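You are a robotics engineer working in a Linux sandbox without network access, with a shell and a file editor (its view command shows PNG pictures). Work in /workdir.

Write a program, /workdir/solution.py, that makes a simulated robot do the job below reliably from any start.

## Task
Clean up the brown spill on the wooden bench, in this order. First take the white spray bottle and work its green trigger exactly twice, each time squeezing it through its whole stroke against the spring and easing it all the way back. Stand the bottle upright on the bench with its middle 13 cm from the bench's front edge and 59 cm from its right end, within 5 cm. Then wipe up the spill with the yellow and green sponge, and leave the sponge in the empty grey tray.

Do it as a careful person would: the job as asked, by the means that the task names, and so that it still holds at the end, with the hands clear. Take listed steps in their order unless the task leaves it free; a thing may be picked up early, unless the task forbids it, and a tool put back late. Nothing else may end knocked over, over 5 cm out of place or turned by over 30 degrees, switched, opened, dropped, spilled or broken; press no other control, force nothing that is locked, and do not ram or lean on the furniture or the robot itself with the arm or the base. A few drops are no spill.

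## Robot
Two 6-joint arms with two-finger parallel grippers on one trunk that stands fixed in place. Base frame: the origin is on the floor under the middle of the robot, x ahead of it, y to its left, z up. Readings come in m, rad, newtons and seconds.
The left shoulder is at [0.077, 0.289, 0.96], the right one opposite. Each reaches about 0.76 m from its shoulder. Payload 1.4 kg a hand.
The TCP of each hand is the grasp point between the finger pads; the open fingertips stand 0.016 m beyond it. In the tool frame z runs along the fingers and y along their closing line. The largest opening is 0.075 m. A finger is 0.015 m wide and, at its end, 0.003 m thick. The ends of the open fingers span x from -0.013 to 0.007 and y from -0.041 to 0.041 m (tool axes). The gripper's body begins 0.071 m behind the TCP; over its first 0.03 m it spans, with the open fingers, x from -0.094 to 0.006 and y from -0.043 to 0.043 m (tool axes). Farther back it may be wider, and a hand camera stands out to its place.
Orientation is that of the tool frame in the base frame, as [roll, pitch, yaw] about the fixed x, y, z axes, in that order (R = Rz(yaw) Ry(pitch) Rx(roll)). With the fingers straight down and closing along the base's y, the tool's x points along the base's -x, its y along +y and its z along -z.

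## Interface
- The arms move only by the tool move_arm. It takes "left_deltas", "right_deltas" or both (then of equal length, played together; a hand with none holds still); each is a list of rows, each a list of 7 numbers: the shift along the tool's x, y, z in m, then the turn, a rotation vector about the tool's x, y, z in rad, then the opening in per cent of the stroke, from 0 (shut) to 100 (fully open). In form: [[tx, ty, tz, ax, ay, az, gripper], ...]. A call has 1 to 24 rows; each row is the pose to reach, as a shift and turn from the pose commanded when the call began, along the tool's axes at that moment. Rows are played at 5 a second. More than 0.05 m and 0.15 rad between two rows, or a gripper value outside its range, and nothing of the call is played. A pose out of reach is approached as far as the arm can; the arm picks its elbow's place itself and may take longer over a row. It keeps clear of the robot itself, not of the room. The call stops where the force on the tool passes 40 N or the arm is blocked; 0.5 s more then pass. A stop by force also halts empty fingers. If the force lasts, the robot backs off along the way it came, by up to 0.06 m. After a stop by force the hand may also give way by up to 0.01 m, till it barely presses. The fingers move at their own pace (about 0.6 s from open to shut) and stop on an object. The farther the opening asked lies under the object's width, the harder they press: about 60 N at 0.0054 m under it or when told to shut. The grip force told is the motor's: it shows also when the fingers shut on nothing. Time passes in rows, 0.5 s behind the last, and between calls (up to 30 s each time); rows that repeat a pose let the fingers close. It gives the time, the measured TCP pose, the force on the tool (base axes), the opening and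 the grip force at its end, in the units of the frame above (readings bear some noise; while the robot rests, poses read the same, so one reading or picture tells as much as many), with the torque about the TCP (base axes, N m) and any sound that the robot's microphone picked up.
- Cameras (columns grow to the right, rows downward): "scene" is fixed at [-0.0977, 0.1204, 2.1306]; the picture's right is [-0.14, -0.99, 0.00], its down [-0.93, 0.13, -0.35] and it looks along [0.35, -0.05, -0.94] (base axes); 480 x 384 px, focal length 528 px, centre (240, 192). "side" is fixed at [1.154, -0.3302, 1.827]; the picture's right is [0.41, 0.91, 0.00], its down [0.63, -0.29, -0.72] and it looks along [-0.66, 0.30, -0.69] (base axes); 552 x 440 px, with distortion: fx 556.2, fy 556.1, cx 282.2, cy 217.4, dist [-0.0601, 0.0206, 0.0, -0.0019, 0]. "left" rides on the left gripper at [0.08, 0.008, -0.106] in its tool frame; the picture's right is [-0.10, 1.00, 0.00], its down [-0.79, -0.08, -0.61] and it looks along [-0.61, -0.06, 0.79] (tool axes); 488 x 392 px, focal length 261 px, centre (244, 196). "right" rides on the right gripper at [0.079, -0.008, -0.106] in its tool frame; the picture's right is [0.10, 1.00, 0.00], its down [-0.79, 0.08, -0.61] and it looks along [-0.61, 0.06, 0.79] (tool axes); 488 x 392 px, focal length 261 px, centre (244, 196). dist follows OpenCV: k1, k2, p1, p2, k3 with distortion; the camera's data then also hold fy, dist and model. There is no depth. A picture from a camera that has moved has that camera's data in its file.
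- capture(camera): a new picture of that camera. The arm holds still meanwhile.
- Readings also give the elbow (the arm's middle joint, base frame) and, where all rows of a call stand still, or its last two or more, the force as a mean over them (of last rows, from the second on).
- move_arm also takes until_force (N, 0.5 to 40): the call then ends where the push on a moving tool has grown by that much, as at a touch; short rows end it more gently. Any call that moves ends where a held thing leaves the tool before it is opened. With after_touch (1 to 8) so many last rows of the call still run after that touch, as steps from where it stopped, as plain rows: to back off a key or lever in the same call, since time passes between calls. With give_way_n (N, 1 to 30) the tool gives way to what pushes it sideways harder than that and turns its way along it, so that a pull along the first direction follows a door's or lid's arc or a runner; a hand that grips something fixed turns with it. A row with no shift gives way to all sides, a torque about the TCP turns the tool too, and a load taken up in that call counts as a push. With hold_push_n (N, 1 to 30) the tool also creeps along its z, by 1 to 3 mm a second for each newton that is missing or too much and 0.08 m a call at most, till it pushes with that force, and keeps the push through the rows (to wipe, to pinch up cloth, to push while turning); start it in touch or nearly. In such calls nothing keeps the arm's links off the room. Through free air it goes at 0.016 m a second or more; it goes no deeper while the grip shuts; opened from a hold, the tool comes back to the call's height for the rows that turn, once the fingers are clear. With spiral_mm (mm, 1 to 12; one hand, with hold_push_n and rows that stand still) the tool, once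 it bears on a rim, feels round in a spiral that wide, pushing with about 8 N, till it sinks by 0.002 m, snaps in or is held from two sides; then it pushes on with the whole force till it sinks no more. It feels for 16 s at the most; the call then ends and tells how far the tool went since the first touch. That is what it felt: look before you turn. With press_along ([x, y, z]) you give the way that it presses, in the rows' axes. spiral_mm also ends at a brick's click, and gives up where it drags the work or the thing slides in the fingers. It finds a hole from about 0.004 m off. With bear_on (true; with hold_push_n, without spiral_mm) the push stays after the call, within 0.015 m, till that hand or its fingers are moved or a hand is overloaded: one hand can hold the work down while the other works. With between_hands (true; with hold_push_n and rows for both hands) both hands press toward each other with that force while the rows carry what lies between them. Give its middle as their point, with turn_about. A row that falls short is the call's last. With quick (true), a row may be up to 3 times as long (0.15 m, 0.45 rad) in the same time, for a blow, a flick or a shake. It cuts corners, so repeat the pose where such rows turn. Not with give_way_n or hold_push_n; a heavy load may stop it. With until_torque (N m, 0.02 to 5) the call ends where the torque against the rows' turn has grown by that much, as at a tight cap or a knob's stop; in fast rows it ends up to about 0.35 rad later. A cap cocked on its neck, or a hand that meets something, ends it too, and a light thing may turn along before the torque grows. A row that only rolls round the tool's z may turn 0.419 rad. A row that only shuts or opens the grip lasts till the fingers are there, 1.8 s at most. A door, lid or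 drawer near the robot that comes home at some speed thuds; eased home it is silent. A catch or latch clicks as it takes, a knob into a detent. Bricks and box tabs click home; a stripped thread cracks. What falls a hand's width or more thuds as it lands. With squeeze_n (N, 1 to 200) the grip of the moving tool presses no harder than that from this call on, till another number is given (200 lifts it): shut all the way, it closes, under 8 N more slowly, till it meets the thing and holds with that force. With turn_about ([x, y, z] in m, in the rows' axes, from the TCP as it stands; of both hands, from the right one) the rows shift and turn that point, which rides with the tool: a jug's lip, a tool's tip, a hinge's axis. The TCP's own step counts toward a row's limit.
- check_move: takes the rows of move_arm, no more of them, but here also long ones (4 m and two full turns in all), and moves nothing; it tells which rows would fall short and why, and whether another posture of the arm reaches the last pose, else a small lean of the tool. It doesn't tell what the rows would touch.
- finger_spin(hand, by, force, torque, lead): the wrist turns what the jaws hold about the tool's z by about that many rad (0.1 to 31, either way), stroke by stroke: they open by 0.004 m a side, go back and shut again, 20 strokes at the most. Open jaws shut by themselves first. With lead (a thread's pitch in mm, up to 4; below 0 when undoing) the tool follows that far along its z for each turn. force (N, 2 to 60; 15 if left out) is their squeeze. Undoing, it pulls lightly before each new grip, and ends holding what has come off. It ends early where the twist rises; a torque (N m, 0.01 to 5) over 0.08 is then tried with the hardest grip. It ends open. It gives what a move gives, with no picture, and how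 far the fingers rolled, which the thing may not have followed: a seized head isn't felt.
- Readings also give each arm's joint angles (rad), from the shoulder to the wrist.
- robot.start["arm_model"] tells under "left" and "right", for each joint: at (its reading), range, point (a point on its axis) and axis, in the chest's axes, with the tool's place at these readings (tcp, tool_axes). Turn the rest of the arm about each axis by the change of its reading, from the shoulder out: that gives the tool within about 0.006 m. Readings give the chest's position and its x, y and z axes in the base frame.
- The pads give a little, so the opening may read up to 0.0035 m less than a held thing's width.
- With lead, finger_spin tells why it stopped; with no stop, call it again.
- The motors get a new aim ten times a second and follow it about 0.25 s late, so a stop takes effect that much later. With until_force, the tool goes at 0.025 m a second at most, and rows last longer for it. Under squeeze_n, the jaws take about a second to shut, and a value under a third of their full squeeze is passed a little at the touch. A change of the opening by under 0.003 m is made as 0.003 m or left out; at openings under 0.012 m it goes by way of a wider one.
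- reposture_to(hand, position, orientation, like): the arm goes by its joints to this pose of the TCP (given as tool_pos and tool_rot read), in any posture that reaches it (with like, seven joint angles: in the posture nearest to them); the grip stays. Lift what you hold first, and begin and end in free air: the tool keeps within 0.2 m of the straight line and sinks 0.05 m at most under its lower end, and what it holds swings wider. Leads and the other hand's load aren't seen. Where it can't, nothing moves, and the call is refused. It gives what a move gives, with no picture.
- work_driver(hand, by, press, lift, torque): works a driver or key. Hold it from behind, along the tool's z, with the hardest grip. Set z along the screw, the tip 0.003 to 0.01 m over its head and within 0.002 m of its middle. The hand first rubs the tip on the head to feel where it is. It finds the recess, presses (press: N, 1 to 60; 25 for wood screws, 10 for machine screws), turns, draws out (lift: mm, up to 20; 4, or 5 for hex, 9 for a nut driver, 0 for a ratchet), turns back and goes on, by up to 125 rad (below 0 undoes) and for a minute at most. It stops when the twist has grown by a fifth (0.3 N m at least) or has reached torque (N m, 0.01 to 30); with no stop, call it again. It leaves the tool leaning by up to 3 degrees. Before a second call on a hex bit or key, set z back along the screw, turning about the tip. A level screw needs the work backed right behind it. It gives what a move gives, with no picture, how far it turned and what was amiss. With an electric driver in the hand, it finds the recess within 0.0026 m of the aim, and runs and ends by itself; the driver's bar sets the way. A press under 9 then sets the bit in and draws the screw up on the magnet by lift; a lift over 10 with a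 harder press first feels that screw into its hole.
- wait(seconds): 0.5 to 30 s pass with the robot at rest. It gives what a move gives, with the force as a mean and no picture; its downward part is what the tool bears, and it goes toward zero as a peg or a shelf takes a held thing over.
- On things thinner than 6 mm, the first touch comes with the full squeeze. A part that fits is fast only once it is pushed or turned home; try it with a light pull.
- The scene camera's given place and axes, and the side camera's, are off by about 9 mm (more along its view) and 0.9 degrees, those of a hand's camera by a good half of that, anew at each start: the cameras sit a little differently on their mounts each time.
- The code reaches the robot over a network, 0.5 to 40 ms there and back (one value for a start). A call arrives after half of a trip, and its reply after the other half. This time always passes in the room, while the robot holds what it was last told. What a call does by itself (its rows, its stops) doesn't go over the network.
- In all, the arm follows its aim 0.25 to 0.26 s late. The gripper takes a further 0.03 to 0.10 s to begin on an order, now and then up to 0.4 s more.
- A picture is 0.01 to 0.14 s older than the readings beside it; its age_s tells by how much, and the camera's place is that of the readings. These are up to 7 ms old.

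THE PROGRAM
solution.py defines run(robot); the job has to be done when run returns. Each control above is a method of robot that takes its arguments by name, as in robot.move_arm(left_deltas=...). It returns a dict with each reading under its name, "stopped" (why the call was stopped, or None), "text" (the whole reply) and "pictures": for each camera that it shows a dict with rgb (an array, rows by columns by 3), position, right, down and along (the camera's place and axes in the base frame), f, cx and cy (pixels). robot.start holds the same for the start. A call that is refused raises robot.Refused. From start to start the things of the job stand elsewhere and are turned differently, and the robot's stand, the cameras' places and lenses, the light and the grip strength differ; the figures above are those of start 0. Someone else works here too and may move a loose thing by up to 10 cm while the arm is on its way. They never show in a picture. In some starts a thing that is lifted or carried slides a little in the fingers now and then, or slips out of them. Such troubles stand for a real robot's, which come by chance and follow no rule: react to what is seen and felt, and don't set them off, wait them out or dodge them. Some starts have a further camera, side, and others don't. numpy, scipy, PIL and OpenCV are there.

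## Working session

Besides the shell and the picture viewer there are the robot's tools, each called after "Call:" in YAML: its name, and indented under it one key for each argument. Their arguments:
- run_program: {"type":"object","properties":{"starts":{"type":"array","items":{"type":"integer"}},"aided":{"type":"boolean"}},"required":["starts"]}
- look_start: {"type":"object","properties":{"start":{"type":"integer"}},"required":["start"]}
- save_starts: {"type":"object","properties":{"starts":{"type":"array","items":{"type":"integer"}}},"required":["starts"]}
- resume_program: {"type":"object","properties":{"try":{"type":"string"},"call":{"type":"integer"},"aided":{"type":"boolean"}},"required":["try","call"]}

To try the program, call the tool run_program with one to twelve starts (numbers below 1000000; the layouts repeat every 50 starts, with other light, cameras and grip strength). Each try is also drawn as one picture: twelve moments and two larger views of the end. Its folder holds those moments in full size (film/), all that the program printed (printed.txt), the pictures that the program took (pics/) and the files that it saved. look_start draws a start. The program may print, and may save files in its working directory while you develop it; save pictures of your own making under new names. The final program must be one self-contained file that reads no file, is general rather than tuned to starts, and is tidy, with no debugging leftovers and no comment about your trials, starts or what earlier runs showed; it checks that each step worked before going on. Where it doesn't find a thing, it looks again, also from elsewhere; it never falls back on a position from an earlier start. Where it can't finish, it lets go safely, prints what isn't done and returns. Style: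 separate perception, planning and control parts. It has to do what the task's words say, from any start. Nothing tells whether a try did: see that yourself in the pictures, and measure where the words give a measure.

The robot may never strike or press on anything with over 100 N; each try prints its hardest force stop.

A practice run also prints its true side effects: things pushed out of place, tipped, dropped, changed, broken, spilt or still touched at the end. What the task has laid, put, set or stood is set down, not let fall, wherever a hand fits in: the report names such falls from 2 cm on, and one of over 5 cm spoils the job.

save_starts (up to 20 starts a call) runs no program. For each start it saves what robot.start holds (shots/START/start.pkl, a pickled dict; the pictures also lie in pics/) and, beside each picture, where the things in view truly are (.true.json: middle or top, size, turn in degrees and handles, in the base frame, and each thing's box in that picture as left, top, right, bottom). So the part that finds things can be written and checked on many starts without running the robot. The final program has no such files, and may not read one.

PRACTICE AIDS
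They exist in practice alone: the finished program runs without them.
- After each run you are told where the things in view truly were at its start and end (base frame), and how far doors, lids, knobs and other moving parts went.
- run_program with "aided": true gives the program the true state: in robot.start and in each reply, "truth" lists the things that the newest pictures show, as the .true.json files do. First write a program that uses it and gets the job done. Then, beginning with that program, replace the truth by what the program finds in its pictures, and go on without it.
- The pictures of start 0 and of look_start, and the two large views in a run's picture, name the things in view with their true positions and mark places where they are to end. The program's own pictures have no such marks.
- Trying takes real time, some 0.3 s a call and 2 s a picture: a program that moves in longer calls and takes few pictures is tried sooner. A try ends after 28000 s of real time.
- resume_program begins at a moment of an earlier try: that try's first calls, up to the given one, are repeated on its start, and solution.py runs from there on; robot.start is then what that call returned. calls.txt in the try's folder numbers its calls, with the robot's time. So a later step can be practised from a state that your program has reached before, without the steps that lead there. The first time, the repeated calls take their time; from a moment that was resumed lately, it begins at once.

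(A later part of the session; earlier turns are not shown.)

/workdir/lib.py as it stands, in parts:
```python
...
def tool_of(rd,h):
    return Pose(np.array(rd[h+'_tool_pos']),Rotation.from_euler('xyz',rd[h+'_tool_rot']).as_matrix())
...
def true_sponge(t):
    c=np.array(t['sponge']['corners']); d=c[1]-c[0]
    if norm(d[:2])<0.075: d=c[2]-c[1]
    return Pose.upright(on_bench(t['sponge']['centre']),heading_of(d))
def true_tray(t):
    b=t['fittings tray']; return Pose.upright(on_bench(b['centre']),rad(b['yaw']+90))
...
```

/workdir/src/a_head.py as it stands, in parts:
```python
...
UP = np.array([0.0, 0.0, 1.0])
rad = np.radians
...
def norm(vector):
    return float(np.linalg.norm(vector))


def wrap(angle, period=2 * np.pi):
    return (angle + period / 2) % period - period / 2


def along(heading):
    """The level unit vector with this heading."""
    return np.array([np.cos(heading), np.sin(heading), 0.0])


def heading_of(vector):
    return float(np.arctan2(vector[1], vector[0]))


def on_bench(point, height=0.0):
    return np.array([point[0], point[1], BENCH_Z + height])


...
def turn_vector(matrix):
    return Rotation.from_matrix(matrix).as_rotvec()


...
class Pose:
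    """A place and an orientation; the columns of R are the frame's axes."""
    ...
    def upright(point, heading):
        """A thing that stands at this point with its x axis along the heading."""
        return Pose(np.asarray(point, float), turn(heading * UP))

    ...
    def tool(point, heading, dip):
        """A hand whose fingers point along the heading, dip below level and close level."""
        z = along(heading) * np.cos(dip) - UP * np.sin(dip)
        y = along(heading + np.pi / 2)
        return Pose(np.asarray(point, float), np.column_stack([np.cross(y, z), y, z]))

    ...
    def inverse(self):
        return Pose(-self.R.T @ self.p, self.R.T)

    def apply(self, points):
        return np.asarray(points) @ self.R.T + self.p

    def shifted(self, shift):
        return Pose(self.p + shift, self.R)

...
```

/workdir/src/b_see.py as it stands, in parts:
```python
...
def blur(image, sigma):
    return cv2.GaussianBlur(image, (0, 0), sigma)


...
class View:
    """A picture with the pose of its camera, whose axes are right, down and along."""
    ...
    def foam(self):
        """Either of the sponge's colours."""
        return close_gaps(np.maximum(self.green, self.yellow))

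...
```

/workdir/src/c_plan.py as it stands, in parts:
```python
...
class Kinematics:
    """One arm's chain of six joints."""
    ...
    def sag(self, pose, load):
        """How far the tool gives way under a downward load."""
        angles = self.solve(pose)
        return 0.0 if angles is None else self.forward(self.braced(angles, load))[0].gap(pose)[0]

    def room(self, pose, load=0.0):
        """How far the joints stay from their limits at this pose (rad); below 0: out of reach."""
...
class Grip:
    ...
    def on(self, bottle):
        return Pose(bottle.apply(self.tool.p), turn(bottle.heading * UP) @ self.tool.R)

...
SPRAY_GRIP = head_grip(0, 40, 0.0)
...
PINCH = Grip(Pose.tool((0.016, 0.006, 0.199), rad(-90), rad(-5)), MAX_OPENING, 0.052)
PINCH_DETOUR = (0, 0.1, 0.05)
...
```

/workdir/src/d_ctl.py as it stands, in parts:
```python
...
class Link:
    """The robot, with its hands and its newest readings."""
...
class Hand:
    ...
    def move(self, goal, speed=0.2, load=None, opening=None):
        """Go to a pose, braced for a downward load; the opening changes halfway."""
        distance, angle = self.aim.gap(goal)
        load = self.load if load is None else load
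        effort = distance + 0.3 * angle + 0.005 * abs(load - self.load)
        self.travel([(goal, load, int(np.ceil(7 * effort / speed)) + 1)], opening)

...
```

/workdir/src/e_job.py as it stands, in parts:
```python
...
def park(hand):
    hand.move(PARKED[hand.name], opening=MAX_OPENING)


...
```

```bash
cd /workdir && python lg.py runs/023_start20 26 31 r | cut -c1-190;  python lg.py runs/023_start20 47 56 r | cut -c1-190; python lg.py runs/023_start11 58 63 r | cut -c1-190; python lg.py runs/023_start18 30 35 r | cut -c1-190; python nv.py runs/023_start11 v/a.png 4 0.7 100 125 | cut -c1-150; python - <<'EOF'
import pickle
log=pickle.load(open('/workdir/runs/023_start20/log.pkl','rb'))
for i in (29,30,51,52): print(i, log[i][2]['t'], (log[i][2]['stopped'] or ''))
EOF
```

```text
26 move r2 |[ 0.418 -0.096  0.922] h60 d8 w=0.0529 ff=0 F=[ 0 -1 -1] B[0.426, -0.096, 0.855] y-30 t0 f0.72
27 move r3 |[ 0.418 -0.097  0.922] h60 d8 w=0.043 ff=0 F=[-1 -2  0] B[0.426, -0.096, 0.855] y-29 t0 f0.72
28 move r13 |[ 0.418 -0.096  0.922] h60 d8 w=0.032 ff=50 F=[-2 -1  0] B[0.426, -0.096, 0.855] y-29 t0 f0.72
29 move r3 |[ 0.419 -0.096  0.923] h60 d8 w=0.032 ff=49 F=[-4 -2 -4] B[0.426, -0.096, 0.855] y-29 t0 f0.72
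30 move r24 |[ 0.435 -0.096  1.015] h51 d-3 w=0.0 ff=35 F=[0 0 0] B[0.43, -0.106, 0.855] y-20 t0 f0.72 STOP stopped in row 10 (right hand): the held thing left the tool
31 move r13 |[ 0.436 -0.096  1.017] h51 d-3 w=0.0529 ff=0 F=[0 0 0] B[0.43, -0.106, 0.855] y-21 t0 f0.72
47 move r2 |[ 0.424 -0.107  0.921] h69 d8 w=0.0529 ff=0 F=[-2 -1  2] B[0.43, -0.106, 0.855] y-18 t0 f0.72
48 move r2 |[ 0.424 -0.105  0.921] h69 d9 w=0.0529 ff=0 F=[-2 -2  1] B[0.43, -0.105, 0.855] y-18 t0 f0.72
49 move r3 |[ 0.425 -0.105  0.921] h69 d9 w=0.0428 ff=0 F=[-3 -1  0] B[0.43, -0.105, 0.855] y-18 t0 f0.72
50 move r13 |[ 0.425 -0.104  0.921] h69 d9 w=0.0319 ff=49 F=[-3 -1  0] B[0.431, -0.105, 0.855] y-18 t1 f0.72
51 move r3 |[ 0.425 -0.104  0.922] h69 d8 w=0.0319 ff=49 F=[-1  0  0] B[0.431, -0.105, 0.855] y-18 t1 f0.72
52 move r24 |[ 0.434 -0.1    0.998] h69 d3 w=0.0 ff=35 F=[ 2 -1 -1] B[0.378, 0.027, 0.75] y31 t98 f0.695 STOP stopped in row 7 (right hand): the held thing left the tool;
53 move r13 |[ 0.434 -0.101  0.998] h69 d3 w=0.0529 ff=0 F=[0 0 0] B[0.521, 0.011, 0.027] y-154 t91 f-0.005 heard thud, thud
54 move r7 |[ 0.41  -0.167  0.994] h68 d3 w=0.0529 ff=0 F=[ 3  2 -2] B[0.521, 0.011, 0.027] y-154 t91 f-0.005
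55 move r4 |[ 0.407 -0.167  1.05 ] h69 d4 w=0.0751 ff=0 F=[ 0  1 -4] B[0.521, 0.011, 0.027] y-154 t91 f-0.005
56 move r19 |[ 0.315 -0.15   1.115] h20 d51 w=0.0751 ff=0 F=[-1 -3 -5] B[0.521, 0.011, 0.027] y-154 t91 f-0.005
58 move l5 |[ 0.455 -0.173  0.996] h67 d39 w=0.0239 ff=60 F=[-1 -1 -7] B[0.456, -0.174, 0.873] y-112 t1 f0.737
59 move l24 |[ 0.455 -0.173  0.995] h68 d39 w=0.0239 ff=60 F=[ 0 -1 -6] B[0.456, -0.174, 0.873] y-112 t1 f0.737
60 move l3 |[ 0.455 -0.173  0.995] h68 d39 w=0.0239 ff=59 F=[ 1  0 -7] B[0.456, -0.174, 0.873] y-112 t1 f0.737
61 move r24 |[ 0.499 -0.234  1.053] h27 d30 w=0.0 ff=40 F=[-1  0  0] B[0.461, -0.221, 0.856] y-148 t7 f0.719 STOP stopped in row 21 (right hand): the held thing left the tool
62 move r17 |[ 0.499 -0.234  1.053] h27 d30 w=0.075 ff=0 F=[0 0 0] B[0.47, -0.235, 0.855] y-149 t0 f0.72
63 move r7 |[ 0.433 -0.268  1.053] h27 d30 w=0.075 ff=0 F=[4 1 2] B[0.47, -0.235, 0.855] y-149 t0 f0.72
30 move r3 |[ 0.467 -0.091  0.981] h3 d38 w=0.036 ff=0 F=[-4 -3 -1] B[0.464, -0.097, 0.855] y-178 t0 f0.72
31 move r11 |[ 0.466 -0.09   0.981] h3 d39 w=0.0238 ff=57 F=[-1 -1  0] B[0.464, -0.096, 0.855] y-178 t1 f0.72
32 move r3 |[ 0.467 -0.091  0.982] h3 d38 w=0.0238 ff=57 F=[-2 -2 -5] B[0.464, -0.096, 0.855] y-178 t1 f0.72
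33 move r24 |[ 0.49  -0.127  0.984] h34 d39 w=0.0238 ff=57 F=[ 0  1 -5] B[0.484, -0.133, 0.856] y-145 t1 f0.719
34 move r24 |[ 0.531 -0.15   1.031] h65 d33 w=0.0 ff=45 F=[-1  1 -1] B[0.515, -0.178, 0.855] y-114 t1 f0.72 STOP stopped in row 24 (right hand): the held thing left the tool
35 move r17 |[ 0.531 -0.151  1.031] h65 d33 w=0.075 ff=0 F=[-2  0 -1] B[0.513, -0.177, 0.855] y-114 t0 f0.72
100 find_sponge [0.451 0.136 0.74 ] h=19 lean=0.8 o=0.97 e=63.7 err [-0. 10.  4.]
102 track_sponge [0.452 0.135 0.743] h=19 lean=1.1 o=0.96 e=52.7 err [1. 9. 7.]
105 track_sponge None
110 find_tray [0.575 0.274 0.734] h=-79 lean=1.4 o=0.94 e=144.9 err [-4.  4. -8.]
112 find_tray [0.584 0.273 0.746] h=100 lean=1.2 o=0.95 e=175.9 err [5. 3. 4.]
114 find_sponge [0.45  0.135 0.731] h=19 lean=0.6 o=0.96 e=67.0 err [-1.  9. -5.]
116 find_sponge [0.451 0.135 0.74 ] h=19 lean=0.8 o=0.97 e=64.4 err [-0.  9.  4.]
119 track_sponge [0.452 0.135 0.743] h=19 lean=1.1 o=0.95 e=52.7 err [1. 9. 7.]
122 track_sponge None
29 53.8 
30 56.8 stopped in row 10 (right hand): the held thing left the tool; the commanded pose is now the measured one
51 89.4 
52 91.2 stopped in row 7 (right hand): the held thing left the tool; the commanded pose is now the measured one
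```

View /workdir/runs/023_start20/film.png

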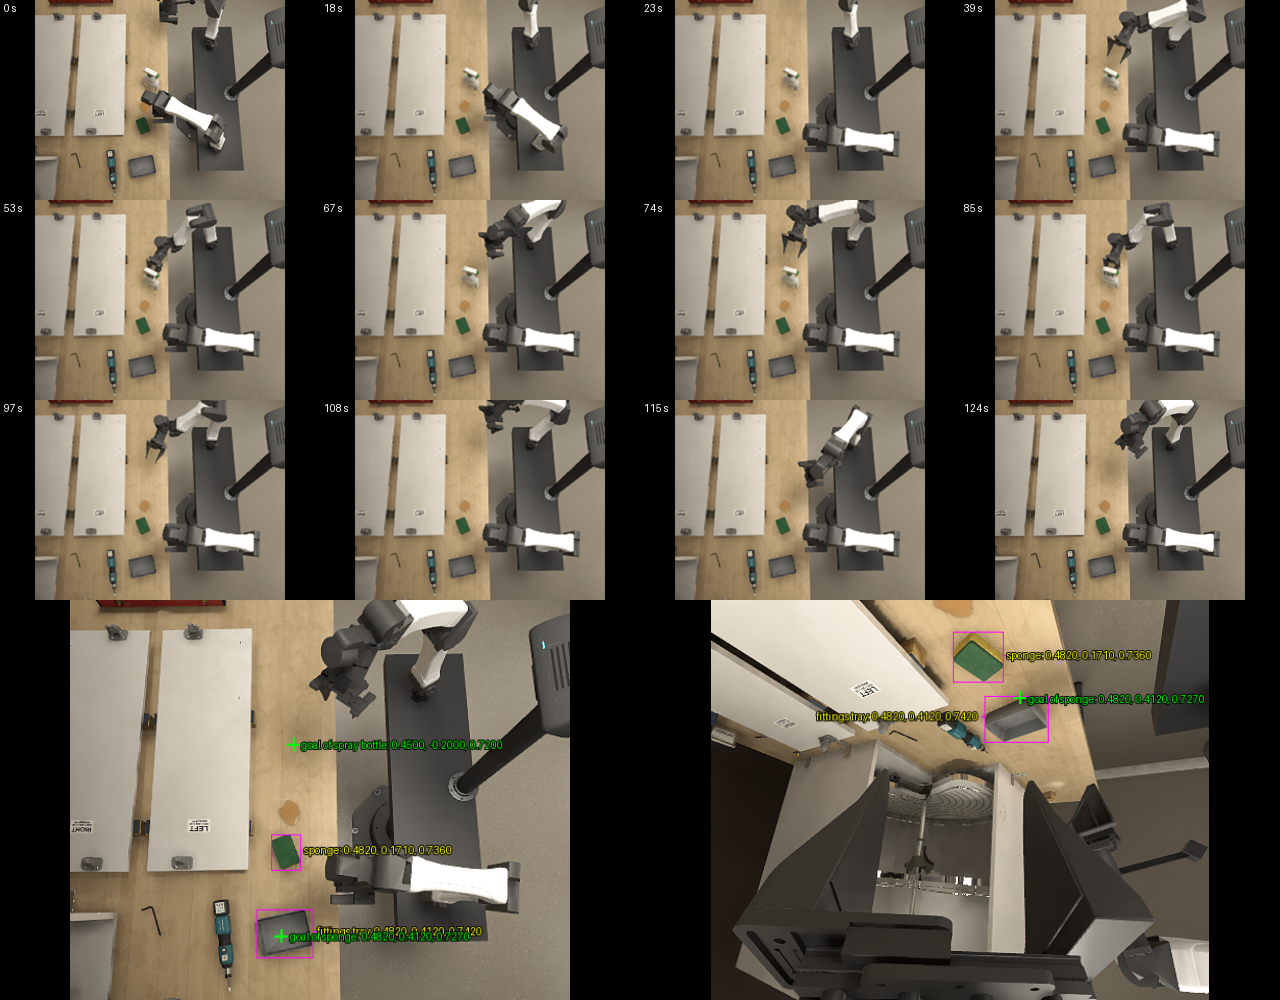

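View /workdir/v/a.png

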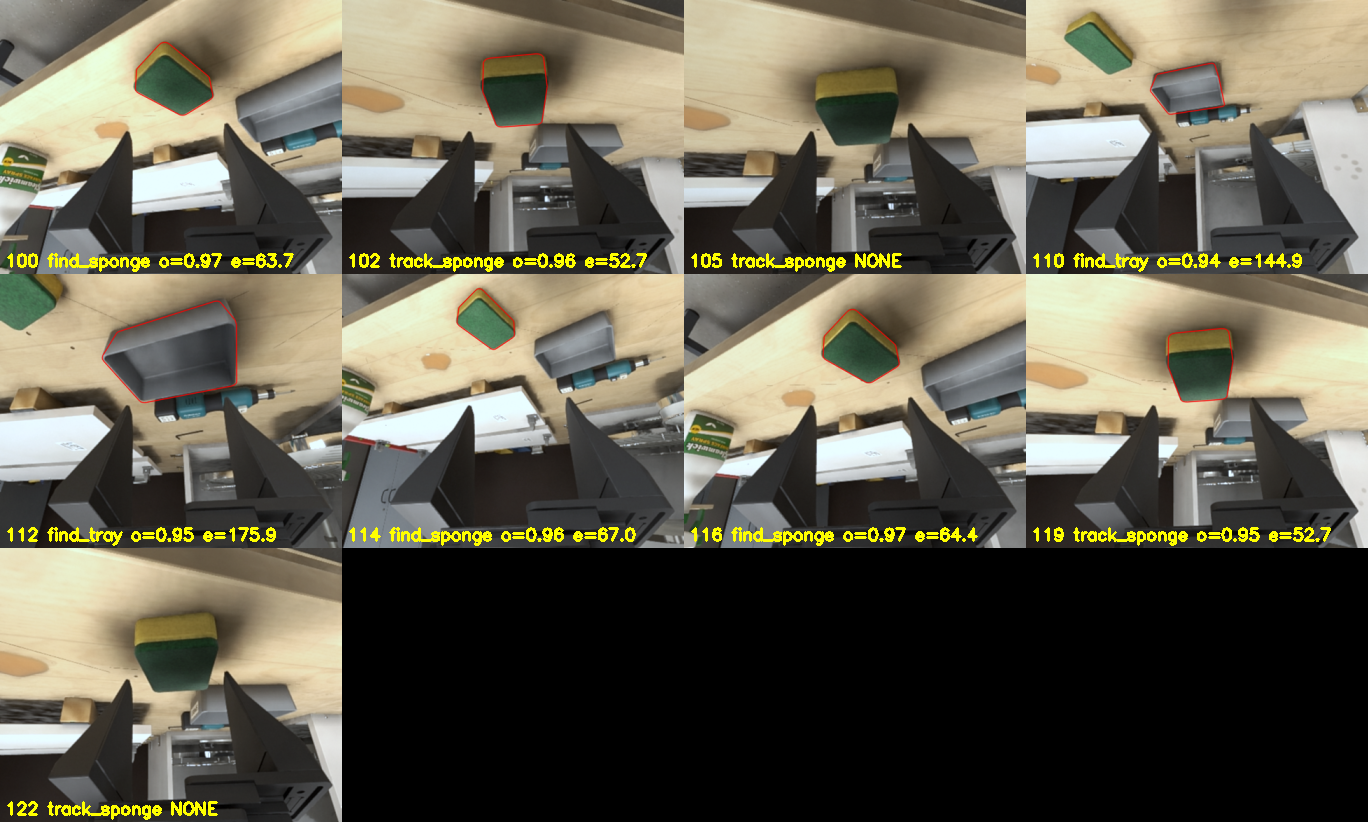

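Call:
run_program:
  starts: [20,70]
  aided: true

```text
start 20: the program ran to its end; ended at 209 s after 122 calls; force stops 0; side effects: spray is still touched; sponge was laid on the spill, not wiped over it; picture: runs/024_start20/film.png
truly, at the start (base frame, m): spray bottle trigger middle [0.394, -0.078, 0.945], turned to -0.0 degrees (shut 0.0, open 20.0); spray bottle middle [0.426, -0.096, 0.855], turned -30.0 degrees; bench front strip top [0.45, 0.1, 0.72], turned -90.0 degrees; sponge middle [0.482, 0.171, 0.736]; fittings tray middle [0.482, 0.412, 0.742], turned 101.0 degrees
truly, at the end (base frame, m): spray bottle trigger middle [0.436, -0.091, 0.966], turned to -0.0 degrees (shut 0.0, open 20.0); spray bottle middle [0.423, -0.124, 0.876], turned -112.0 degrees; bench front strip top [0.45, 0.1, 0.72], turned -90.0 degrees; sponge middle [0.482, 0.171, 0.736]; fittings tray middle [0.482, 0.412, 0.742], turned 101.0 degrees; left door panel middle [0.746, -0.175, 0.78], turned 1.0 degrees; padded batten middle [0.75, -0.265, 0.743], turned -89.0 degrees; padded batten middle [0.75, 0.095, 0.743], turned -91.0 degrees
truly, parts that move: spray bottle trigger turns from 0 (shut) to 20 (open) degrees: -0 at the start, -0 to 20 on the way, -0 at the end
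Setback: the bottle is not where it was.
   # 60 left hand out of reach, approached as far as the arm can: row 6 (row 6: the arm would meet the robot's body; short by 0.016 m and 0.0 rad)
Setback: the hand cannot reach [ 0.33 -0.09  0.93].
Setback: the hand cannot reach [ 0.33 -0.09  0.93].
Setback: the hand cannot reach [ 0.33 -0.09  0.93].
Setback: the hand cannot reach [ 0.33 -0.09  0.93].
Setback: the hand cannot reach [ 0.33 -0.09  0.93].
Setback: the hand cannot reach [ 0.33 -0.09  0.93].
Setback: the hand cannot reach [ 0.33 -0.09  0.93].
Giving up: there were too many setbacks. Not done: spraying twice, standing the bottle at its place, wiping up the spill, leaving the sponge in the tray.

start 70: the program ran to its end; ended at 268 s after 151 calls; force stops 0; side effects: spray is still touched; sponge was laid on the spill, not wiped over it; picture: runs/024_start70/film.png
truly, at the start (base frame, m): spray bottle trigger middle [0.394, -0.078, 0.945], turned to -0.0 degrees (shut 0.0, open 20.0); spray bottle middle [0.426, -0.096, 0.855], turned -30.0 degrees; bench front strip top [0.45, 0.1, 0.72], turned -90.0 degrees; sponge middle [0.482, 0.171, 0.736]; fittings tray middle [0.482, 0.412, 0.742], turned 101.0 degrees
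truly, at the end (base frame, m): spray bottle trigger middle [0.437, -0.092, 0.966], turned to -0.0 degrees (shut 0.0, open 20.0); spray bottle middle [0.424, -0.125, 0.875], turned -112.0 degrees; bench front strip top [0.45, 0.1, 0.72], turned -90.0 degrees; sponge middle [0.482, 0.171, 0.736]; fittings tray middle [0.482, 0.412, 0.742], turned 101.0 degrees; left door panel middle [0.746, -0.175, 0.78], turned 1.0 degrees; padded batten middle [0.75, -0.265, 0.743], turned -89.0 degrees; padded batten middle [0.75, 0.095, 0.743], turned -91.0 degrees
truly, parts that move: spray bottle trigger turns from 0 (shut) to 20 (open) degrees: -0 at the start, -0 to 20 on the way, -0 at the end
Setback: the bottle is not where it was.
   # 61 left hand out of reach, approached as far as the arm can: row 6 (row 6: the arm would meet the robot's body; short by 0.016 m and 0.0 rad)
Setback: the bottle is not where it was.
   # 92 left hand out of reach, approached as far as the arm can: row 6 (row 6: the arm would meet the robot's body; short by 0.011 m and 0.0 rad)
Setback: the hand cannot reach [ 0.33 -0.09  0.93].
Setback: the hand cannot reach [ 0.33 -0.09  0.93].
Setback: the hand cannot reach [ 0.33 -0.09  0.93].
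Setback: the hand cannot reach [ 0.33 -0.09  0.93].
Setback: the hand cannot reach [ 0.33 -0.09  0.93].
Setback: the hand cannot reach [ 0.33 -0.09  0.93].
Giving up: there were too many setbacks. Not done: spraying twice, standing the bottle at its place, wiping up the spill, leaving the sponge in the tray.
```

```bash
cd /workdir && python nv.py runs/024_start20 v/a.png 4 0.7 46 64 | cut -c1-150; python lg.py runs/024_start20 50 66 lj | cut -c1-190; python - <<'EOF'
from lib import *
def unview(v):
    V=View({'rgb':v[3],'f':v[5],'cx':v[6][0]+.5,'cy':v[6][1]+.5},Pose(v[1],v[2])); V.clear=v[4].astype(np.float32); return V
notes=pickle.load(open('runs/023_start11/notes.pkl','rb'))
for i,n,a,o in notes:
    if i==105:
        V=unview(a[0])
        for y in range(110,215,10): print(y,blur(V.rgb,1.5)[y,245].round(), V.foam[y,245])
EOF
```

```text
46 track_bottle [ 0.429 -0.123  0.95 ] h=80 lean=0.6 o=0.89 e=4.5 pivot err [1. 7. 2.] dh=0 tilt=0
58 track_bottle None
50 move r3 |[0.282 0.268 1.056] h-3 d66 w=0.0751 ff=0 F=[1 0 0] q=[ 0.14 -0.34  0.    1.81  1.27  1.6   0.13] B[0.428, -0.138, 0.855] y-100 t0 f0.72
51 move r11 |[0.282 0.268 1.056] h-3 d66 w=0.0751 ff=0 F=[1 0 0] q=[ 0.14 -0.34  0.    1.81  1.27  1.6   0.13] B[0.428, -0.138, 0.855] y-100 t0 f0.72
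52 move r3 |[0.282 0.268 1.056] h-3 d66 w=0.0751 ff=0 F=[1 0 0] q=[ 0.14 -0.34  0.    1.81  1.27  1.6   0.13] B[0.428, -0.138, 0.855] y-100 t0 f0.72
53 move r24 |[0.282 0.268 1.056] h-3 d66 w=0.0751 ff=0 F=[ 1 -1  0] q=[ 0.14 -0.34  0.    1.81  1.27  1.6   0.13] B[0.423, -0.129, 0.866] y-112 t1 f0.731
54 move l24 |[0.335 0.044 0.993] h-21 d-7 w=0.0751 ff=0 F=[-1  3  4] q=[ 1.02  0.03  0.    2.84 -1.46  2.22 -0.05] B[0.422, -0.129, 0.866] y-112 t1 f0.73
55 move l1 |[0.335 0.042 0.992] h-22 d-8 w=0.0751 ff=0 F=[-1  2  3] q=[ 1.03  0.06  0.    2.84 -1.5   2.21 -0.06] B[0.422, -0.129, 0.866] y-112 t1 f0.73
56 move l10 |[ 0.338 -0.059  0.956] h-22 d-0 w=0.0751 ff=0 F=[0 5 1] q=[ 1.17  0.34  0.    2.46 -1.24  2.36  0.04] B[0.422, -0.128, 0.865] y-112 t1 f0.73
57 move l2 |[ 0.339 -0.062  0.954] h-22 d0 w=0.0751 ff=0 F=[-2  4  2] q=[ 1.17  0.34  0.    2.45 -1.22  2.36  0.05] B[0.422, -0.128, 0.865] y-112 t1 f0.73
58 capt cam=left
59 move l2 |[ 0.339 -0.062  0.954] h-22 d0 w=0.0751 ff=0 F=[-1  3  2] q=[ 1.17  0.34  0.    2.45 -1.22  2.36  0.05] B[0.422, -0.128, 0.865] y-112 t1 f0.73
60 move l8 |[ 0.287 -0.042  0.948] h-22 d2 w=0.0751 ff=0 F=[ 1 -2 -2] q=[ 1.31  0.24  0.    2.59 -1.21  2.49  0.08] B[0.422, -0.128, 0.865] y-112 t1 f0.73
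61 move l5 |[0.284 0.053 0.994] h-22 d1 w=0.0751 ff=0 F=[-1 -5 -3] q=[ 1.2  -0.33  0.    2.87 -0.94  2.39  0.07] B[0.422, -0.128, 0.865] y-112 t1 f0.73
62 move l22 |[0.308 0.256 1.058] h-3 d66 w=0.0751 ff=0 F=[-3  1 -5] q=[ 0.18 -0.26  0.    1.75  1.23  1.62  0.17] B[0.422, -0.128, 0.865] y-112 t1 f0.73
63 move r6 |[0.309 0.257 1.058] h-3 d66 w=0.0751 ff=0 F=[-2  0 -3] q=[ 0.18 -0.25  0.    1.74  1.23  1.62  0.17] B[0.42, -0.13, 0.855] y-112 t1 f0.72
64 move r4 |[0.309 0.257 1.058] h-3 d66 w=0.0751 ff=0 F=[-2  0 -3] q=[ 0.18 -0.25  0.    1.74  1.23  1.62  0.17] B[0.42, -0.13, 0.855] y-113 t1 f0.72
65 move r17 |[0.309 0.257 1.058] h-3 d66 w=0.0751 ff=0 F=[-2  0 -2] q=[ 0.18 -0.25  0.    1.74  1.23  1.62  0.17] B[0.419, -0.13, 0.855] y-113 t0 f0.72
66 move r7 |[0.309 0.257 1.058] h-3 d66 w=0.0751 ff=0 F=[-2  0 -2] q=[ 0.18 -0.25  0.    1.74  1.23  1.62  0.17] B[0.419, -0.13, 0.855] y-113 t0 f0.72
110 [110.  94.  42.] 1.0
120 [114.  98.  44.] 1.0
130 [115. 100.  47.] 1.0
140 [21. 38. 21.] 1.0
150 [26. 38. 28.] 1.0
160 [26. 37. 28.] 1.0
170 [27. 36. 28.] 1.0
180 [32. 42. 34.] 1.0
190 [42. 55. 46.] 0.0
200 [53. 68. 58.] 0.0
210 [192. 177. 146.] 0.0
```

View /workdir/v/a.png

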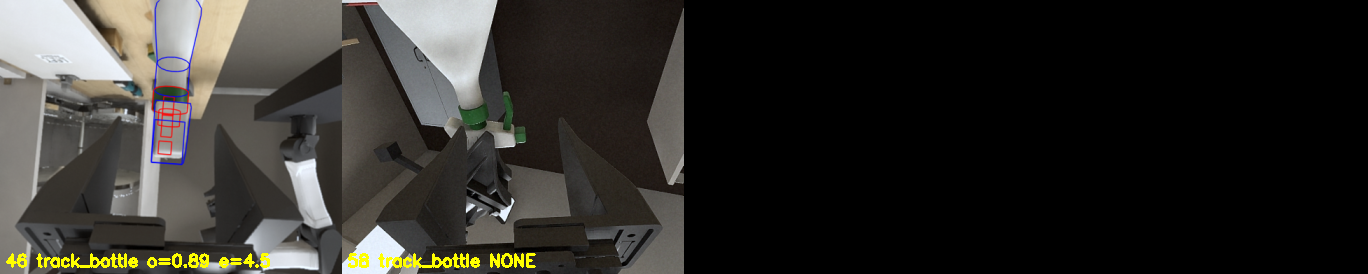

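```bash
cd /workdir && python - <<'EOF'
import pickle
log=pickle.load(open('/workdir/runs/024_start20/log.pkl','rb'))
r=log[60][2]; print([k for k in r if not k.startswith(('left_','right_'))], r['stopped'])
EOF
cat > t18.py <<'EOF'
from lib import *
st=pickle.load(open('shots/0/start.pkl','rb'))
chest=Pose(np.array(st["chest position"]),np.array(st["chest axes"]).T)
R=Kinematics(st['arm_model']['right'],chest); L=Kinematics(st['arm_model']['left'],chest)
for bx in (0.45,0.5,0.55):
    for by in (0,0.05,0.1):
        spill=on_bench((bx+0.025,by-0.065)); s=f'{bx} {by:4}'
        for h,d in ((58,.16),(68,.16),(68,.19),(75,.16),(75,.19),(80,.19)):
            b=Pose.upright(spill-d*along(rad(h))+0.015*UP,rad(h)); t=PINCH.on(b); r=t.shifted(-0.09*along(rad(h-90)))
            s+=f' |{h},{d}: R{R.room(SPRAY_GRIP.on(b),7.5):.2f} s{1000*R.sag(SPRAY_GRIP.on(b),7.5):.0f} L{L.room(t):5.2f}{L.room(r):5.2f}{L.room(r.shifted(PINCH_DETOUR)):5.2f}'
        print(s)
EOF
python t18.py
```

```text
['stopped', 'text', 't', 'left hand out of reach, approached as far as the arm can', "left joints allow a turn about the tool's z of", 'chest position', 'chest axes', 'truth', 'pictures'] None
0.45    0 |58,0.16: R0.61 s38 L 0.31 0.11 0.17 |68,0.16: R0.48 s33 L 0.40 0.21 0.21 |68,0.19: R0.44 s30 L 0.46 0.26 0.23 |75,0.16: R0.42 s31 L 0.47 0.27 0.24 |75,0.19: R0.40 s29 L 0.55 0.34 0.27 |80,0.19: R0.27 s28 L 0.54 0.39 0.30
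0.45 0.05 |58,0.16: R0.73 s43 L 0.20-1.00 0.15 |68,0.16: R0.56 s38 L 0.28 0.09 0.16 |68,0.19: R0.51 s35 L 0.33 0.14 0.17 |75,0.16: R0.47 s35 L 0.34 0.15 0.17 |75,0.19: R0.44 s32 L 0.40 0.21 0.20 |80,0.19: R0.41 s31 L 0.45 0.26 0.22
0.45  0.1 |58,0.16: R0.84 s49 L 0.09-1.00 0.07 |68,0.16: R0.65 s43 L 0.17-1.00 0.14 |68,0.19: R0.60 s40 L 0.21 0.02 0.13 |75,0.16: R0.54 s39 L 0.23 0.04 0.13 |75,0.19: R0.50 s36 L 0.28 0.09 0.14 |80,0.19: R0.45 s35 L 0.32 0.14 0.16
0.5    0 |58,0.16: R0.60 s41 L 0.39 0.17 0.21 |68,0.16: R0.48 s36 L 0.49 0.27 0.26 |68,0.19: R0.44 s33 L 0.55 0.33 0.29 |75,0.16: R0.42 s34 L 0.57 0.35 0.30 |75,0.19: R0.38 s32 L 0.65 0.42 0.34 |80,0.19: R0.20 s32 L 0.62 0.49 0.38
0.5 0.05 |58,0.16: R0.70 s45 L 0.27 0.06 0.18 |68,0.16: R0.54 s40 L 0.36 0.16 0.21 |68,0.19: R0.51 s37 L 0.41 0.20 0.22 |75,0.16: R0.47 s38 L 0.43 0.23 0.24 |75,0.19: R0.44 s35 L 0.49 0.28 0.26 |80,0.19: R0.37 s34 L 0.55 0.34 0.29
0.5  0.1 |58,0.16: R0.80 s50 L 0.17-1.00 0.17 |68,0.16: R0.62 s45 L 0.25 0.05 0.17 |68,0.19: R0.58 s42 L 0.29 0.09 0.18 |75,0.16: R0.53 s42 L 0.31 0.12 0.19 |75,0.19: R0.49 s39 L 0.36 0.17 0.20 |80,0.19: R0.45 s37 L 0.42 0.22 0.23
0.55    0 |58,0.16: R0.60 s44 L 0.48 0.24 0.26 |68,0.16: R0.48 s40 L 0.59 0.34 0.32 |68,0.19: R0.45 s37 L 0.65 0.40 0.35 |75,0.16: R0.36 s38 L 0.68 0.43 0.37 |75,0.19: R0.28 s36 L 0.72 0.50 0.41 |80,0.19: R0.02 s35 L 0.44 0.57 0.45
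0.55 0.05 |58,0.16: R0.68 s48 L 0.36 0.13 0.22 |68,0.16: R0.54 s43 L 0.46 0.23 0.26 |68,0.19: R0.50 s40 L 0.50 0.28 0.28 |75,0.16: R0.46 s41 L 0.53 0.31 0.30 |75,0.19: R0.44 s38 L 0.59 0.36 0.33 |80,0.19: R0.21 s37 L 0.67 0.43 0.37
0.55  0.1 |58,0.16: R0.77 s52 L 0.26 0.04 0.19 |68,0.16: R0.60 s47 L 0.35 0.13 0.21 |68,0.19: R0.57 s44 L 0.38 0.17 0.23 |75,0.16: R0.51 s45 L 0.41 0.20 0.24 |75,0.19: R0.48 s42 L 0.46 0.25 0.26 |80,0.19: R0.37 s40 L 0.52 0.31 0.30
```

```bash
cd /workdir && cat src/a_head.py src/b_see.py src/c_plan.py src/d_ctl.py src/e_job.py > solution.py && cat >> solution.py <<'EOF'

def run(robot):
    left,right=Link(robot).hands
    park(right); park(left)
    left.move(Pose.tool((0.38,0.05,1.02),rad(-15),0))
    for h in (-22,-10):
      for y in (-0.06,-0.14,-0.22):
        s=f'h{h} y{y}:'
        for x in (0.36,0.33,0.30,0.27):
            goal=Pose.tool((x,y,0.93),rad(h),rad(-5)); local=left.command.inverse()@goal
            r=robot.check_move(left_deltas=[[float(v) for v in (*local.p,*turn_vector(local.R),100)]])
            t=r['text']
            s+=f" {x}:{'BODY' if 'body' in t else 'short' if 'short by' in t else 'ok'}({left.arm.room(goal):.2f})"
        print(s)
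    print(t[:500])
EOF
```

```text
(no output)
```

Call:
run_program:
  starts: [0]
  aided: true

```text
start 0: the program ran to its end; ended at 11 s after 27 calls; force stops 0; side effects: sponge was laid on the spill, not wiped over it; picture: runs/025_start0/film.png
truly, at the start (base frame, m): spray bottle trigger middle [0.394, -0.169, 0.945], turned to -0.0 degrees (shut 0.0, open 20.0); spray bottle middle [0.403, -0.133, 0.855], turned 75.0 degrees; bench front strip top [0.45, 0.05, 0.72], turned -90.0 degrees; sponge middle [0.386, 0.132, 0.736]; fittings tray middle [0.397, 0.394, 0.742], turned -121.0 degrees
truly, at the end (base frame, m): spray bottle trigger middle [0.394, -0.169, 0.945], turned to -0.0 degrees (shut 0.0, open 20.0); spray bottle middle [0.403, -0.133, 0.855], turned 75.0 degrees; bench front strip top [0.45, 0.05, 0.72], turned -90.0 degrees; sponge middle [0.386, 0.132, 0.736]; fittings tray middle [0.397, 0.394, 0.742], turned -121.0 degrees; padded batten middle [0.75, 0.045, 0.743], turned -91.0 degrees
truly, parts that move: spray bottle trigger turns from 0 (shut) to 20 (open) degrees: -0 at the start, -0 to -0 on the way, -0 at the end
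h-22 y-0.06: 0.36:ok(-1.00) 0.33:short(-1.00) 0.3:short(-1.00) 0.27:BODY(-1.00)
h-22 y-0.14: 0.36:ok(0.17) 0.33:ok(0.13) 0.3:ok(0.09) 0.27:BODY(0.05)
h-22 y-0.22: 0.36:ok(0.37) 0.33:ok(0.34) 0.3:ok(0.30) 0.27:BODY(0.27)
h-10 y-0.06: 0.36:ok(0.00) 0.33:ok(-1.00) 0.3:short(-1.00) 0.27:BODY(-1.00)
h-10 y-0.14: 0.36:ok(0.18) 0.33:ok(0.13) 0.3:ok(0.06) 0.27:BODY(-1.00)
h-10 y-0.22: 0.36:ok(0.40) 0.33:ok(0.34) 0.3:ok(0.28) 0.27:BODY(0.21)
left hand would fall short: row 1 (row 1: the arm would meet the robot's body; short by 0.063 m and 0.017 rad; no clear posture reaches the last pose from here; it does with the tool turned by [0.052, 0.0, -0.524] rad about the base axes)
```

```bash
cd /workdir && cat > t19.py <<'EOF'
import pickle,glob,sys,numpy as np
for run in sys.argv[1:]:
    try: log=pickle.load(open(run+'/log.pkl','rb'))
    except Exception: continue
    last={}; held=False
    for i,(n,k,r) in enumerate(log):
        if 'left_finger_force' in r:
            now=r['left_finger_force']>1 or r['right_finger_force']>1
        for t in r.get('truth') or []:
            if t['name'] in ('spray bottle','sponge','fittings tray'):
                c=np.array(t['centre'])
                if t['name'] in last and np.linalg.norm(c-last[t['name']][1])>0.015 and not any(x[2].get('left_finger_force',0)>1 or x[2].get('right_finger_force',0)>1 for x in log[last[t['name']][0]:i+1]):
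                    print(run,last[t['name']][0],i,t['name'],last[t['name']][1],c)
                last[t['name']]=(i,c)
EOF
python t19.py runs/0*
```

```text
Traceback (most recent call last):
  File "/workdir/t19.py", line 6, in <module>
    for i,(n,k,r) in enumerate(log):
          ^^^^^^^
ValueError: not enough values to unpack (expected 3, got 2)
```

```bash
cd /workdir && python t19.py runs/01[0-4]* runs/02*
```

```text
runs/014_start8 31 32 spray bottle [ 0.493 -0.165  0.855] [ 0.507 -0.155  0.858]
runs/014_start8 38 39 spray bottle [ 0.508 -0.169  0.856] [ 0.492 -0.168  0.855]
runs/023_start21 112 113 sponge [0.519 0.271 0.74 ] [0.525 0.273 0.779]
runs/023_start21 113 114 sponge [0.525 0.273 0.779] [0.526 0.282 0.74 ]
runs/023_start27 111 112 sponge [0.475 0.33  0.74 ] [0.48  0.33  0.779]
runs/023_start27 112 113 sponge [0.48  0.33  0.779] [0.481 0.319 0.74 ]
runs/023_start6 146 147 sponge [0.615 0.389 0.74 ] [0.613 0.388 0.78 ]
runs/023_start6 147 148 sponge [0.613 0.388 0.78 ] [0.614 0.391 0.74 ]
```

```bash
cd /workdir && cat > t20.py <<'EOF'
from lib import *
run=sys.argv[1]; lo,hi=int(sys.argv[2]),int(sys.argv[3])
log=pickle.load(open(run+'/log.pkl','rb'))
for i,(n,k,r) in enumerate(log):
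    if not lo<=i<=hi or 'left_tool_pos' not in r or 'left_deltas' not in k: continue
    t={x['name']:x for x in r.get('truth') or []}; T=tool_of(r,'left')
    s=f"{i} n{len(k['left_deltas'])} {T.p} h{np.degrees(heading_of(T.R[:,2])):.0f} w={r['left_gripper_width']} ff={r['left_finger_force']:.1f}"
    if 'sponge' in t:
        c=np.array(t['sponge']['corners']); S=true_sponge(t); F=Pose.upright(T.p,heading_of(T.R[:,2]))
        s+=f" sponge in hand {np.round(1000*F.inverse().apply(t['sponge']['centre']))} dh={np.degrees(wrap(S.heading-F.heading,np.pi)):.0f} cz={np.round(1000*(c[:,2]-0.72))}"
    if 'fittings tray' in t: s+=f" tray {t['fittings tray']['centre'][:2]} dh={np.degrees(wrap(true_tray(t).heading-heading_of(T.R[:,2]),np.pi)):.0f}"
    print(s)
EOF
python t20.py runs/023_start21 86 114 | cut -c1-200; python t20.py runs/023_start27 106 113| cut -c1-200;  python t20.py runs/023_start6 141 148| cut -c1-200
```

```text
86 n3 [0.5597 0.0853 0.7535] h-65 w=0.0432 ff=6.1 sponge in hand [  9.   5. -17.] dh=1 cz=[3. 4. 4. 4.] tray [0.514, 0.271] dh=-43
87 n3 [0.5523 0.0881 0.7597] h-67 w=0.04 ff=6.2 sponge in hand [  9.   5. -21.] dh=2 cz=[30.  7.  9.  6.] tray [0.514, 0.271] dh=-41
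88 n11 [0.5514 0.0149 0.7827] h-41 w=0.0385 ff=6.5 sponge in hand [ 10.   6. -21.] dh=3 cz=[29. 30. 30. 29.] tray [0.514, 0.271] dh=-67
89 n6 [0.5434 0.0187 0.7518] h-41 w=0.0387 ff=7.4 sponge in hand [  9.   7. -16.] dh=3 cz=[3. 5. 5. 3.] tray [0.514, 0.271] dh=-67
90 n8 [ 0.4844 -0.0712  0.7509] h-34 w=0.0387 ff=6.8 sponge in hand [ 11.  13. -15.] dh=-1 cz=[ 6.  6. 28. 28.] tray [0.514, 0.271] dh=-74
91 n8 [ 0.535  -0.0022  0.7509] h-47 w=0.0387 ff=6.9 sponge in hand [ 12.  -0. -15.] dh=8 cz=[28. 28.  5.  6.] tray [0.514, 0.271] dh=-61
92 n8 [ 0.4956 -0.0802  0.7508] h-34 w=0.0387 ff=6.8 sponge in hand [ 11.  14. -15.] dh=-1 cz=[ 6.  6. 28. 28.] tray [0.514, 0.271] dh=-74
93 n8 [ 0.5479 -0.0112  0.7505] h-47 w=0.0387 ff=7.7 sponge in hand [ 11.   1. -14.] dh=7 cz=[28. 28.  5.  6.] tray [0.514, 0.271] dh=-61
94 n8 [ 0.51   -0.0891  0.7504] h-34 w=0.0387 ff=7.0 sponge in hand [ 10.  13. -14.] dh=-0 cz=[ 6.  6. 28. 28.] tray [0.514, 0.271] dh=-74
95 n8 [ 0.5602 -0.0221  0.7517] h-47 w=0.0387 ff=7.2 sponge in hand [ 10.  -0. -16.] dh=7 cz=[28. 28.  6.  6.] tray [0.514, 0.271] dh=-61
96 n8 [ 0.5126 -0.0928  0.7512] h-35 w=0.0387 ff=7.4 sponge in hand [ 11.  13. -15.] dh=-1 cz=[ 6.  6. 28. 28.] tray [0.514, 0.271] dh=-73
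97 n8 [ 0.5502 -0.0199  0.7501] h-48 w=0.0387 ff=8.0 sponge in hand [ 12.  -0. -14.] dh=8 cz=[28. 27.  5.  6.] tray [0.514, 0.271] dh=-60
98 n8 [ 0.4934 -0.0718  0.7492] h-33 w=0.0387 ff=7.1 sponge in hand [ 12.  14. -13.] dh=-3 cz=[ 7.  5. 26. 28.] tray [0.514, 0.271] dh=-75
99 n8 [ 0.5455 -0.0121  0.7509] h-48 w=0.0387 ff=7.8 sponge in hand [ 12.  -0. -15.] dh=7 cz=[28. 28.  5.  6.] tray [0.514, 0.271] dh=-60
100 n5 [0.557  0.0037 0.7625] h-43 w=0.0385 ff=6.3 sponge in hand [  9.   5. -22.] dh=3 cz=[31.  9. 10.  6.] tray [0.514, 0.271] dh=-65
101 n8 [0.4842 0.0737 0.7695] h-33 w=0.0385 ff=6.5 sponge in hand [ 11.   4. -20.] dh=2 cz=[40. 18. 18. 15.] tray [0.514, 0.271] dh=-75
105 n5 [0.4925 0.1195 0.8081] h-29 w=0.0385 ff=6.8 sponge in hand [ 11.   2. -20.] dh=4 cz=[54. 57. 57. 54.] tray [0.514, 0.271] dh=-79
106 n11 [0.5031 0.2732 0.8083] h-19 w=0.038 ff=6.6 sponge in hand [ 11.   1. -19.] dh=3 cz=[55. 58. 58. 55.] tray [0.514, 0.271] dh=-89
107 n2 [0.5056 0.2753 0.8126] h-19 w=0.038 ff=6.6 sponge in hand [ 11.   0. -20.] dh=3 cz=[60. 62. 62. 60.] tray [0.514, 0.271] dh=-89
109 n3 [0.506  0.2746 0.8124] h-19 w=0.038 ff=6.4 sponge in hand [ 12.   0. -18.] dh=3 cz=[60. 62. 62. 61.] tray [0.514, 0.271] dh=-89
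110 n9 [0.5094 0.274  0.7619] h-19 w=0.038 ff=6.5 sponge in hand [ 12.   1. -18.] dh=3 cz=[11. 11. 11. 11.] tray [0.522, 0.269] dh=-88
111 n2 [0.5084 0.2743 0.7598] h-19 w=0.038 ff=6.9 sponge in hand [ 12.   1. -18.] dh=3 cz=[ 9. 10. 10.  9.] tray [0.522, 0.27] dh=-88
112 n11 [0.5069 0.2737 0.7579] h-19 w=0.066 ff=0.0 sponge in hand [ 12.   1. -18.] dh=3 cz=[21. 33. 21.  7.] tray [0.52, 0.27] dh=-88
113 n7 [0.5022 0.2738 0.8159] h-19 w=0.066 ff=0.0 sponge in hand [ 22.   7. -37.] dh=5 cz=[58. 55. 59. 62.] tray [0.52, 0.27] dh=-88
114 n4 [0.5041 0.2731 0.8941] h-19 w=0.0749 ff=0.0 sponge in hand [  18.   16. -154.] dh=2 cz=[33. 21. 33. 33.] tray [0.52, 0.27] dh=-88
106 n2 [0.4647 0.3289 0.8115] h11 w=0.041 ff=6.0 sponge in hand [ 11.   0. -13.] dh=4 cz=[65. 65. 66. 68.] tray [0.468, 0.328] dh=-86
108 n2 [0.4631 0.3277 0.8099] h12 w=0.041 ff=5.9 sponge in hand [ 10.   1. -13.] dh=3 cz=[64. 63. 65. 67.] tray [0.468, 0.328] dh=-87
109 n9 [0.4705 0.3287 0.759 ] h11 w=0.041 ff=5.9 sponge in hand [ 12.   0. -11.] dh=6 cz=[19. 18. 38. 14.] tray [0.483, 0.332] dh=-86
110 n2 [0.4655 0.3278 0.754 ] h11 w=0.041 ff=6.2 sponge in hand [ 12.   1. -12.] dh=4 cz=[ 9.  9.  9. 11.] tray [0.478, 0.331] dh=-86
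111 n11 [0.4636 0.3281 0.753 ] h11 w=0.0659 ff=0.1 sponge in hand [ 12.  -0. -13.] dh=4 cz=[ 7. 33. 33.  7.] tray [0.477, 0.331] dh=-86
112 n6 [0.459  0.3276 0.8083] h12 w=0.0659 ff=0.0 sponge in hand [ 21.  -2. -29.] dh=7 cz=[65. 70. 53. 48.] tray [0.476, 0.331] dh=-88
113 n4 [0.4622 0.3275 0.8892] h12 w=0.0749 ff=0.0 sponge in hand [  17.  -12. -149.] dh=1 cz=[21. 33. 33. 33.] tray [0.476, 0.331] dh=-88
141 n2 [0.6108 0.3786 0.8102] h61 w=0.0403 ff=6.6 sponge in hand [ 12.  -2. -13.] dh=-0 cz=[89. 64. 65. 66.] tray [0.615, 0.383] dh=-2
143 n2 [0.6107 0.378  0.8095] h61 w=0.0403 ff=6.7 sponge in hand [ 12.  -2. -14.] dh=1 cz=[87. 62. 64. 64.] tray [0.615, 0.383] dh=-2
144 n9 [0.6116 0.3785 0.7564] h60 w=0.0403 ff=6.4 sponge in hand [ 12.  -2. -13.] dh=1 cz=[10. 10. 11. 12.] tray [0.615, 0.383] dh=-1
145 n2 [0.6112 0.3782 0.7532] h60 w=0.0403 ff=6.4 sponge in hand [ 12.  -2. -12.] dh=1 cz=[ 8.  8.  9. 10.] tray [0.615, 0.383] dh=-1
146 n11 [0.6067 0.3779 0.7464] h61 w=0.0657 ff=0.0 sponge in hand [14. -2. -6.] dh=-2 cz=[ 7. 33. 33.  7.] tray [0.615, 0.383] dh=-2
147 n6 [0.6053 0.3785 0.8002] h63 w=0.0657 ff=0.0 sponge in hand [ 12.  -2. -20.] dh=-0 cz=[59. 54. 61. 66.] tray [0.615, 0.383] dh=-4
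148 n6 [0.6075 0.3814 0.8817] h62 w=0.0749 ff=0.0 sponge in hand [  12.   -1. -142.] dh=-2 cz=[33. 33. 33. 33.] tray [0.615, 0.382] dh=-3
```

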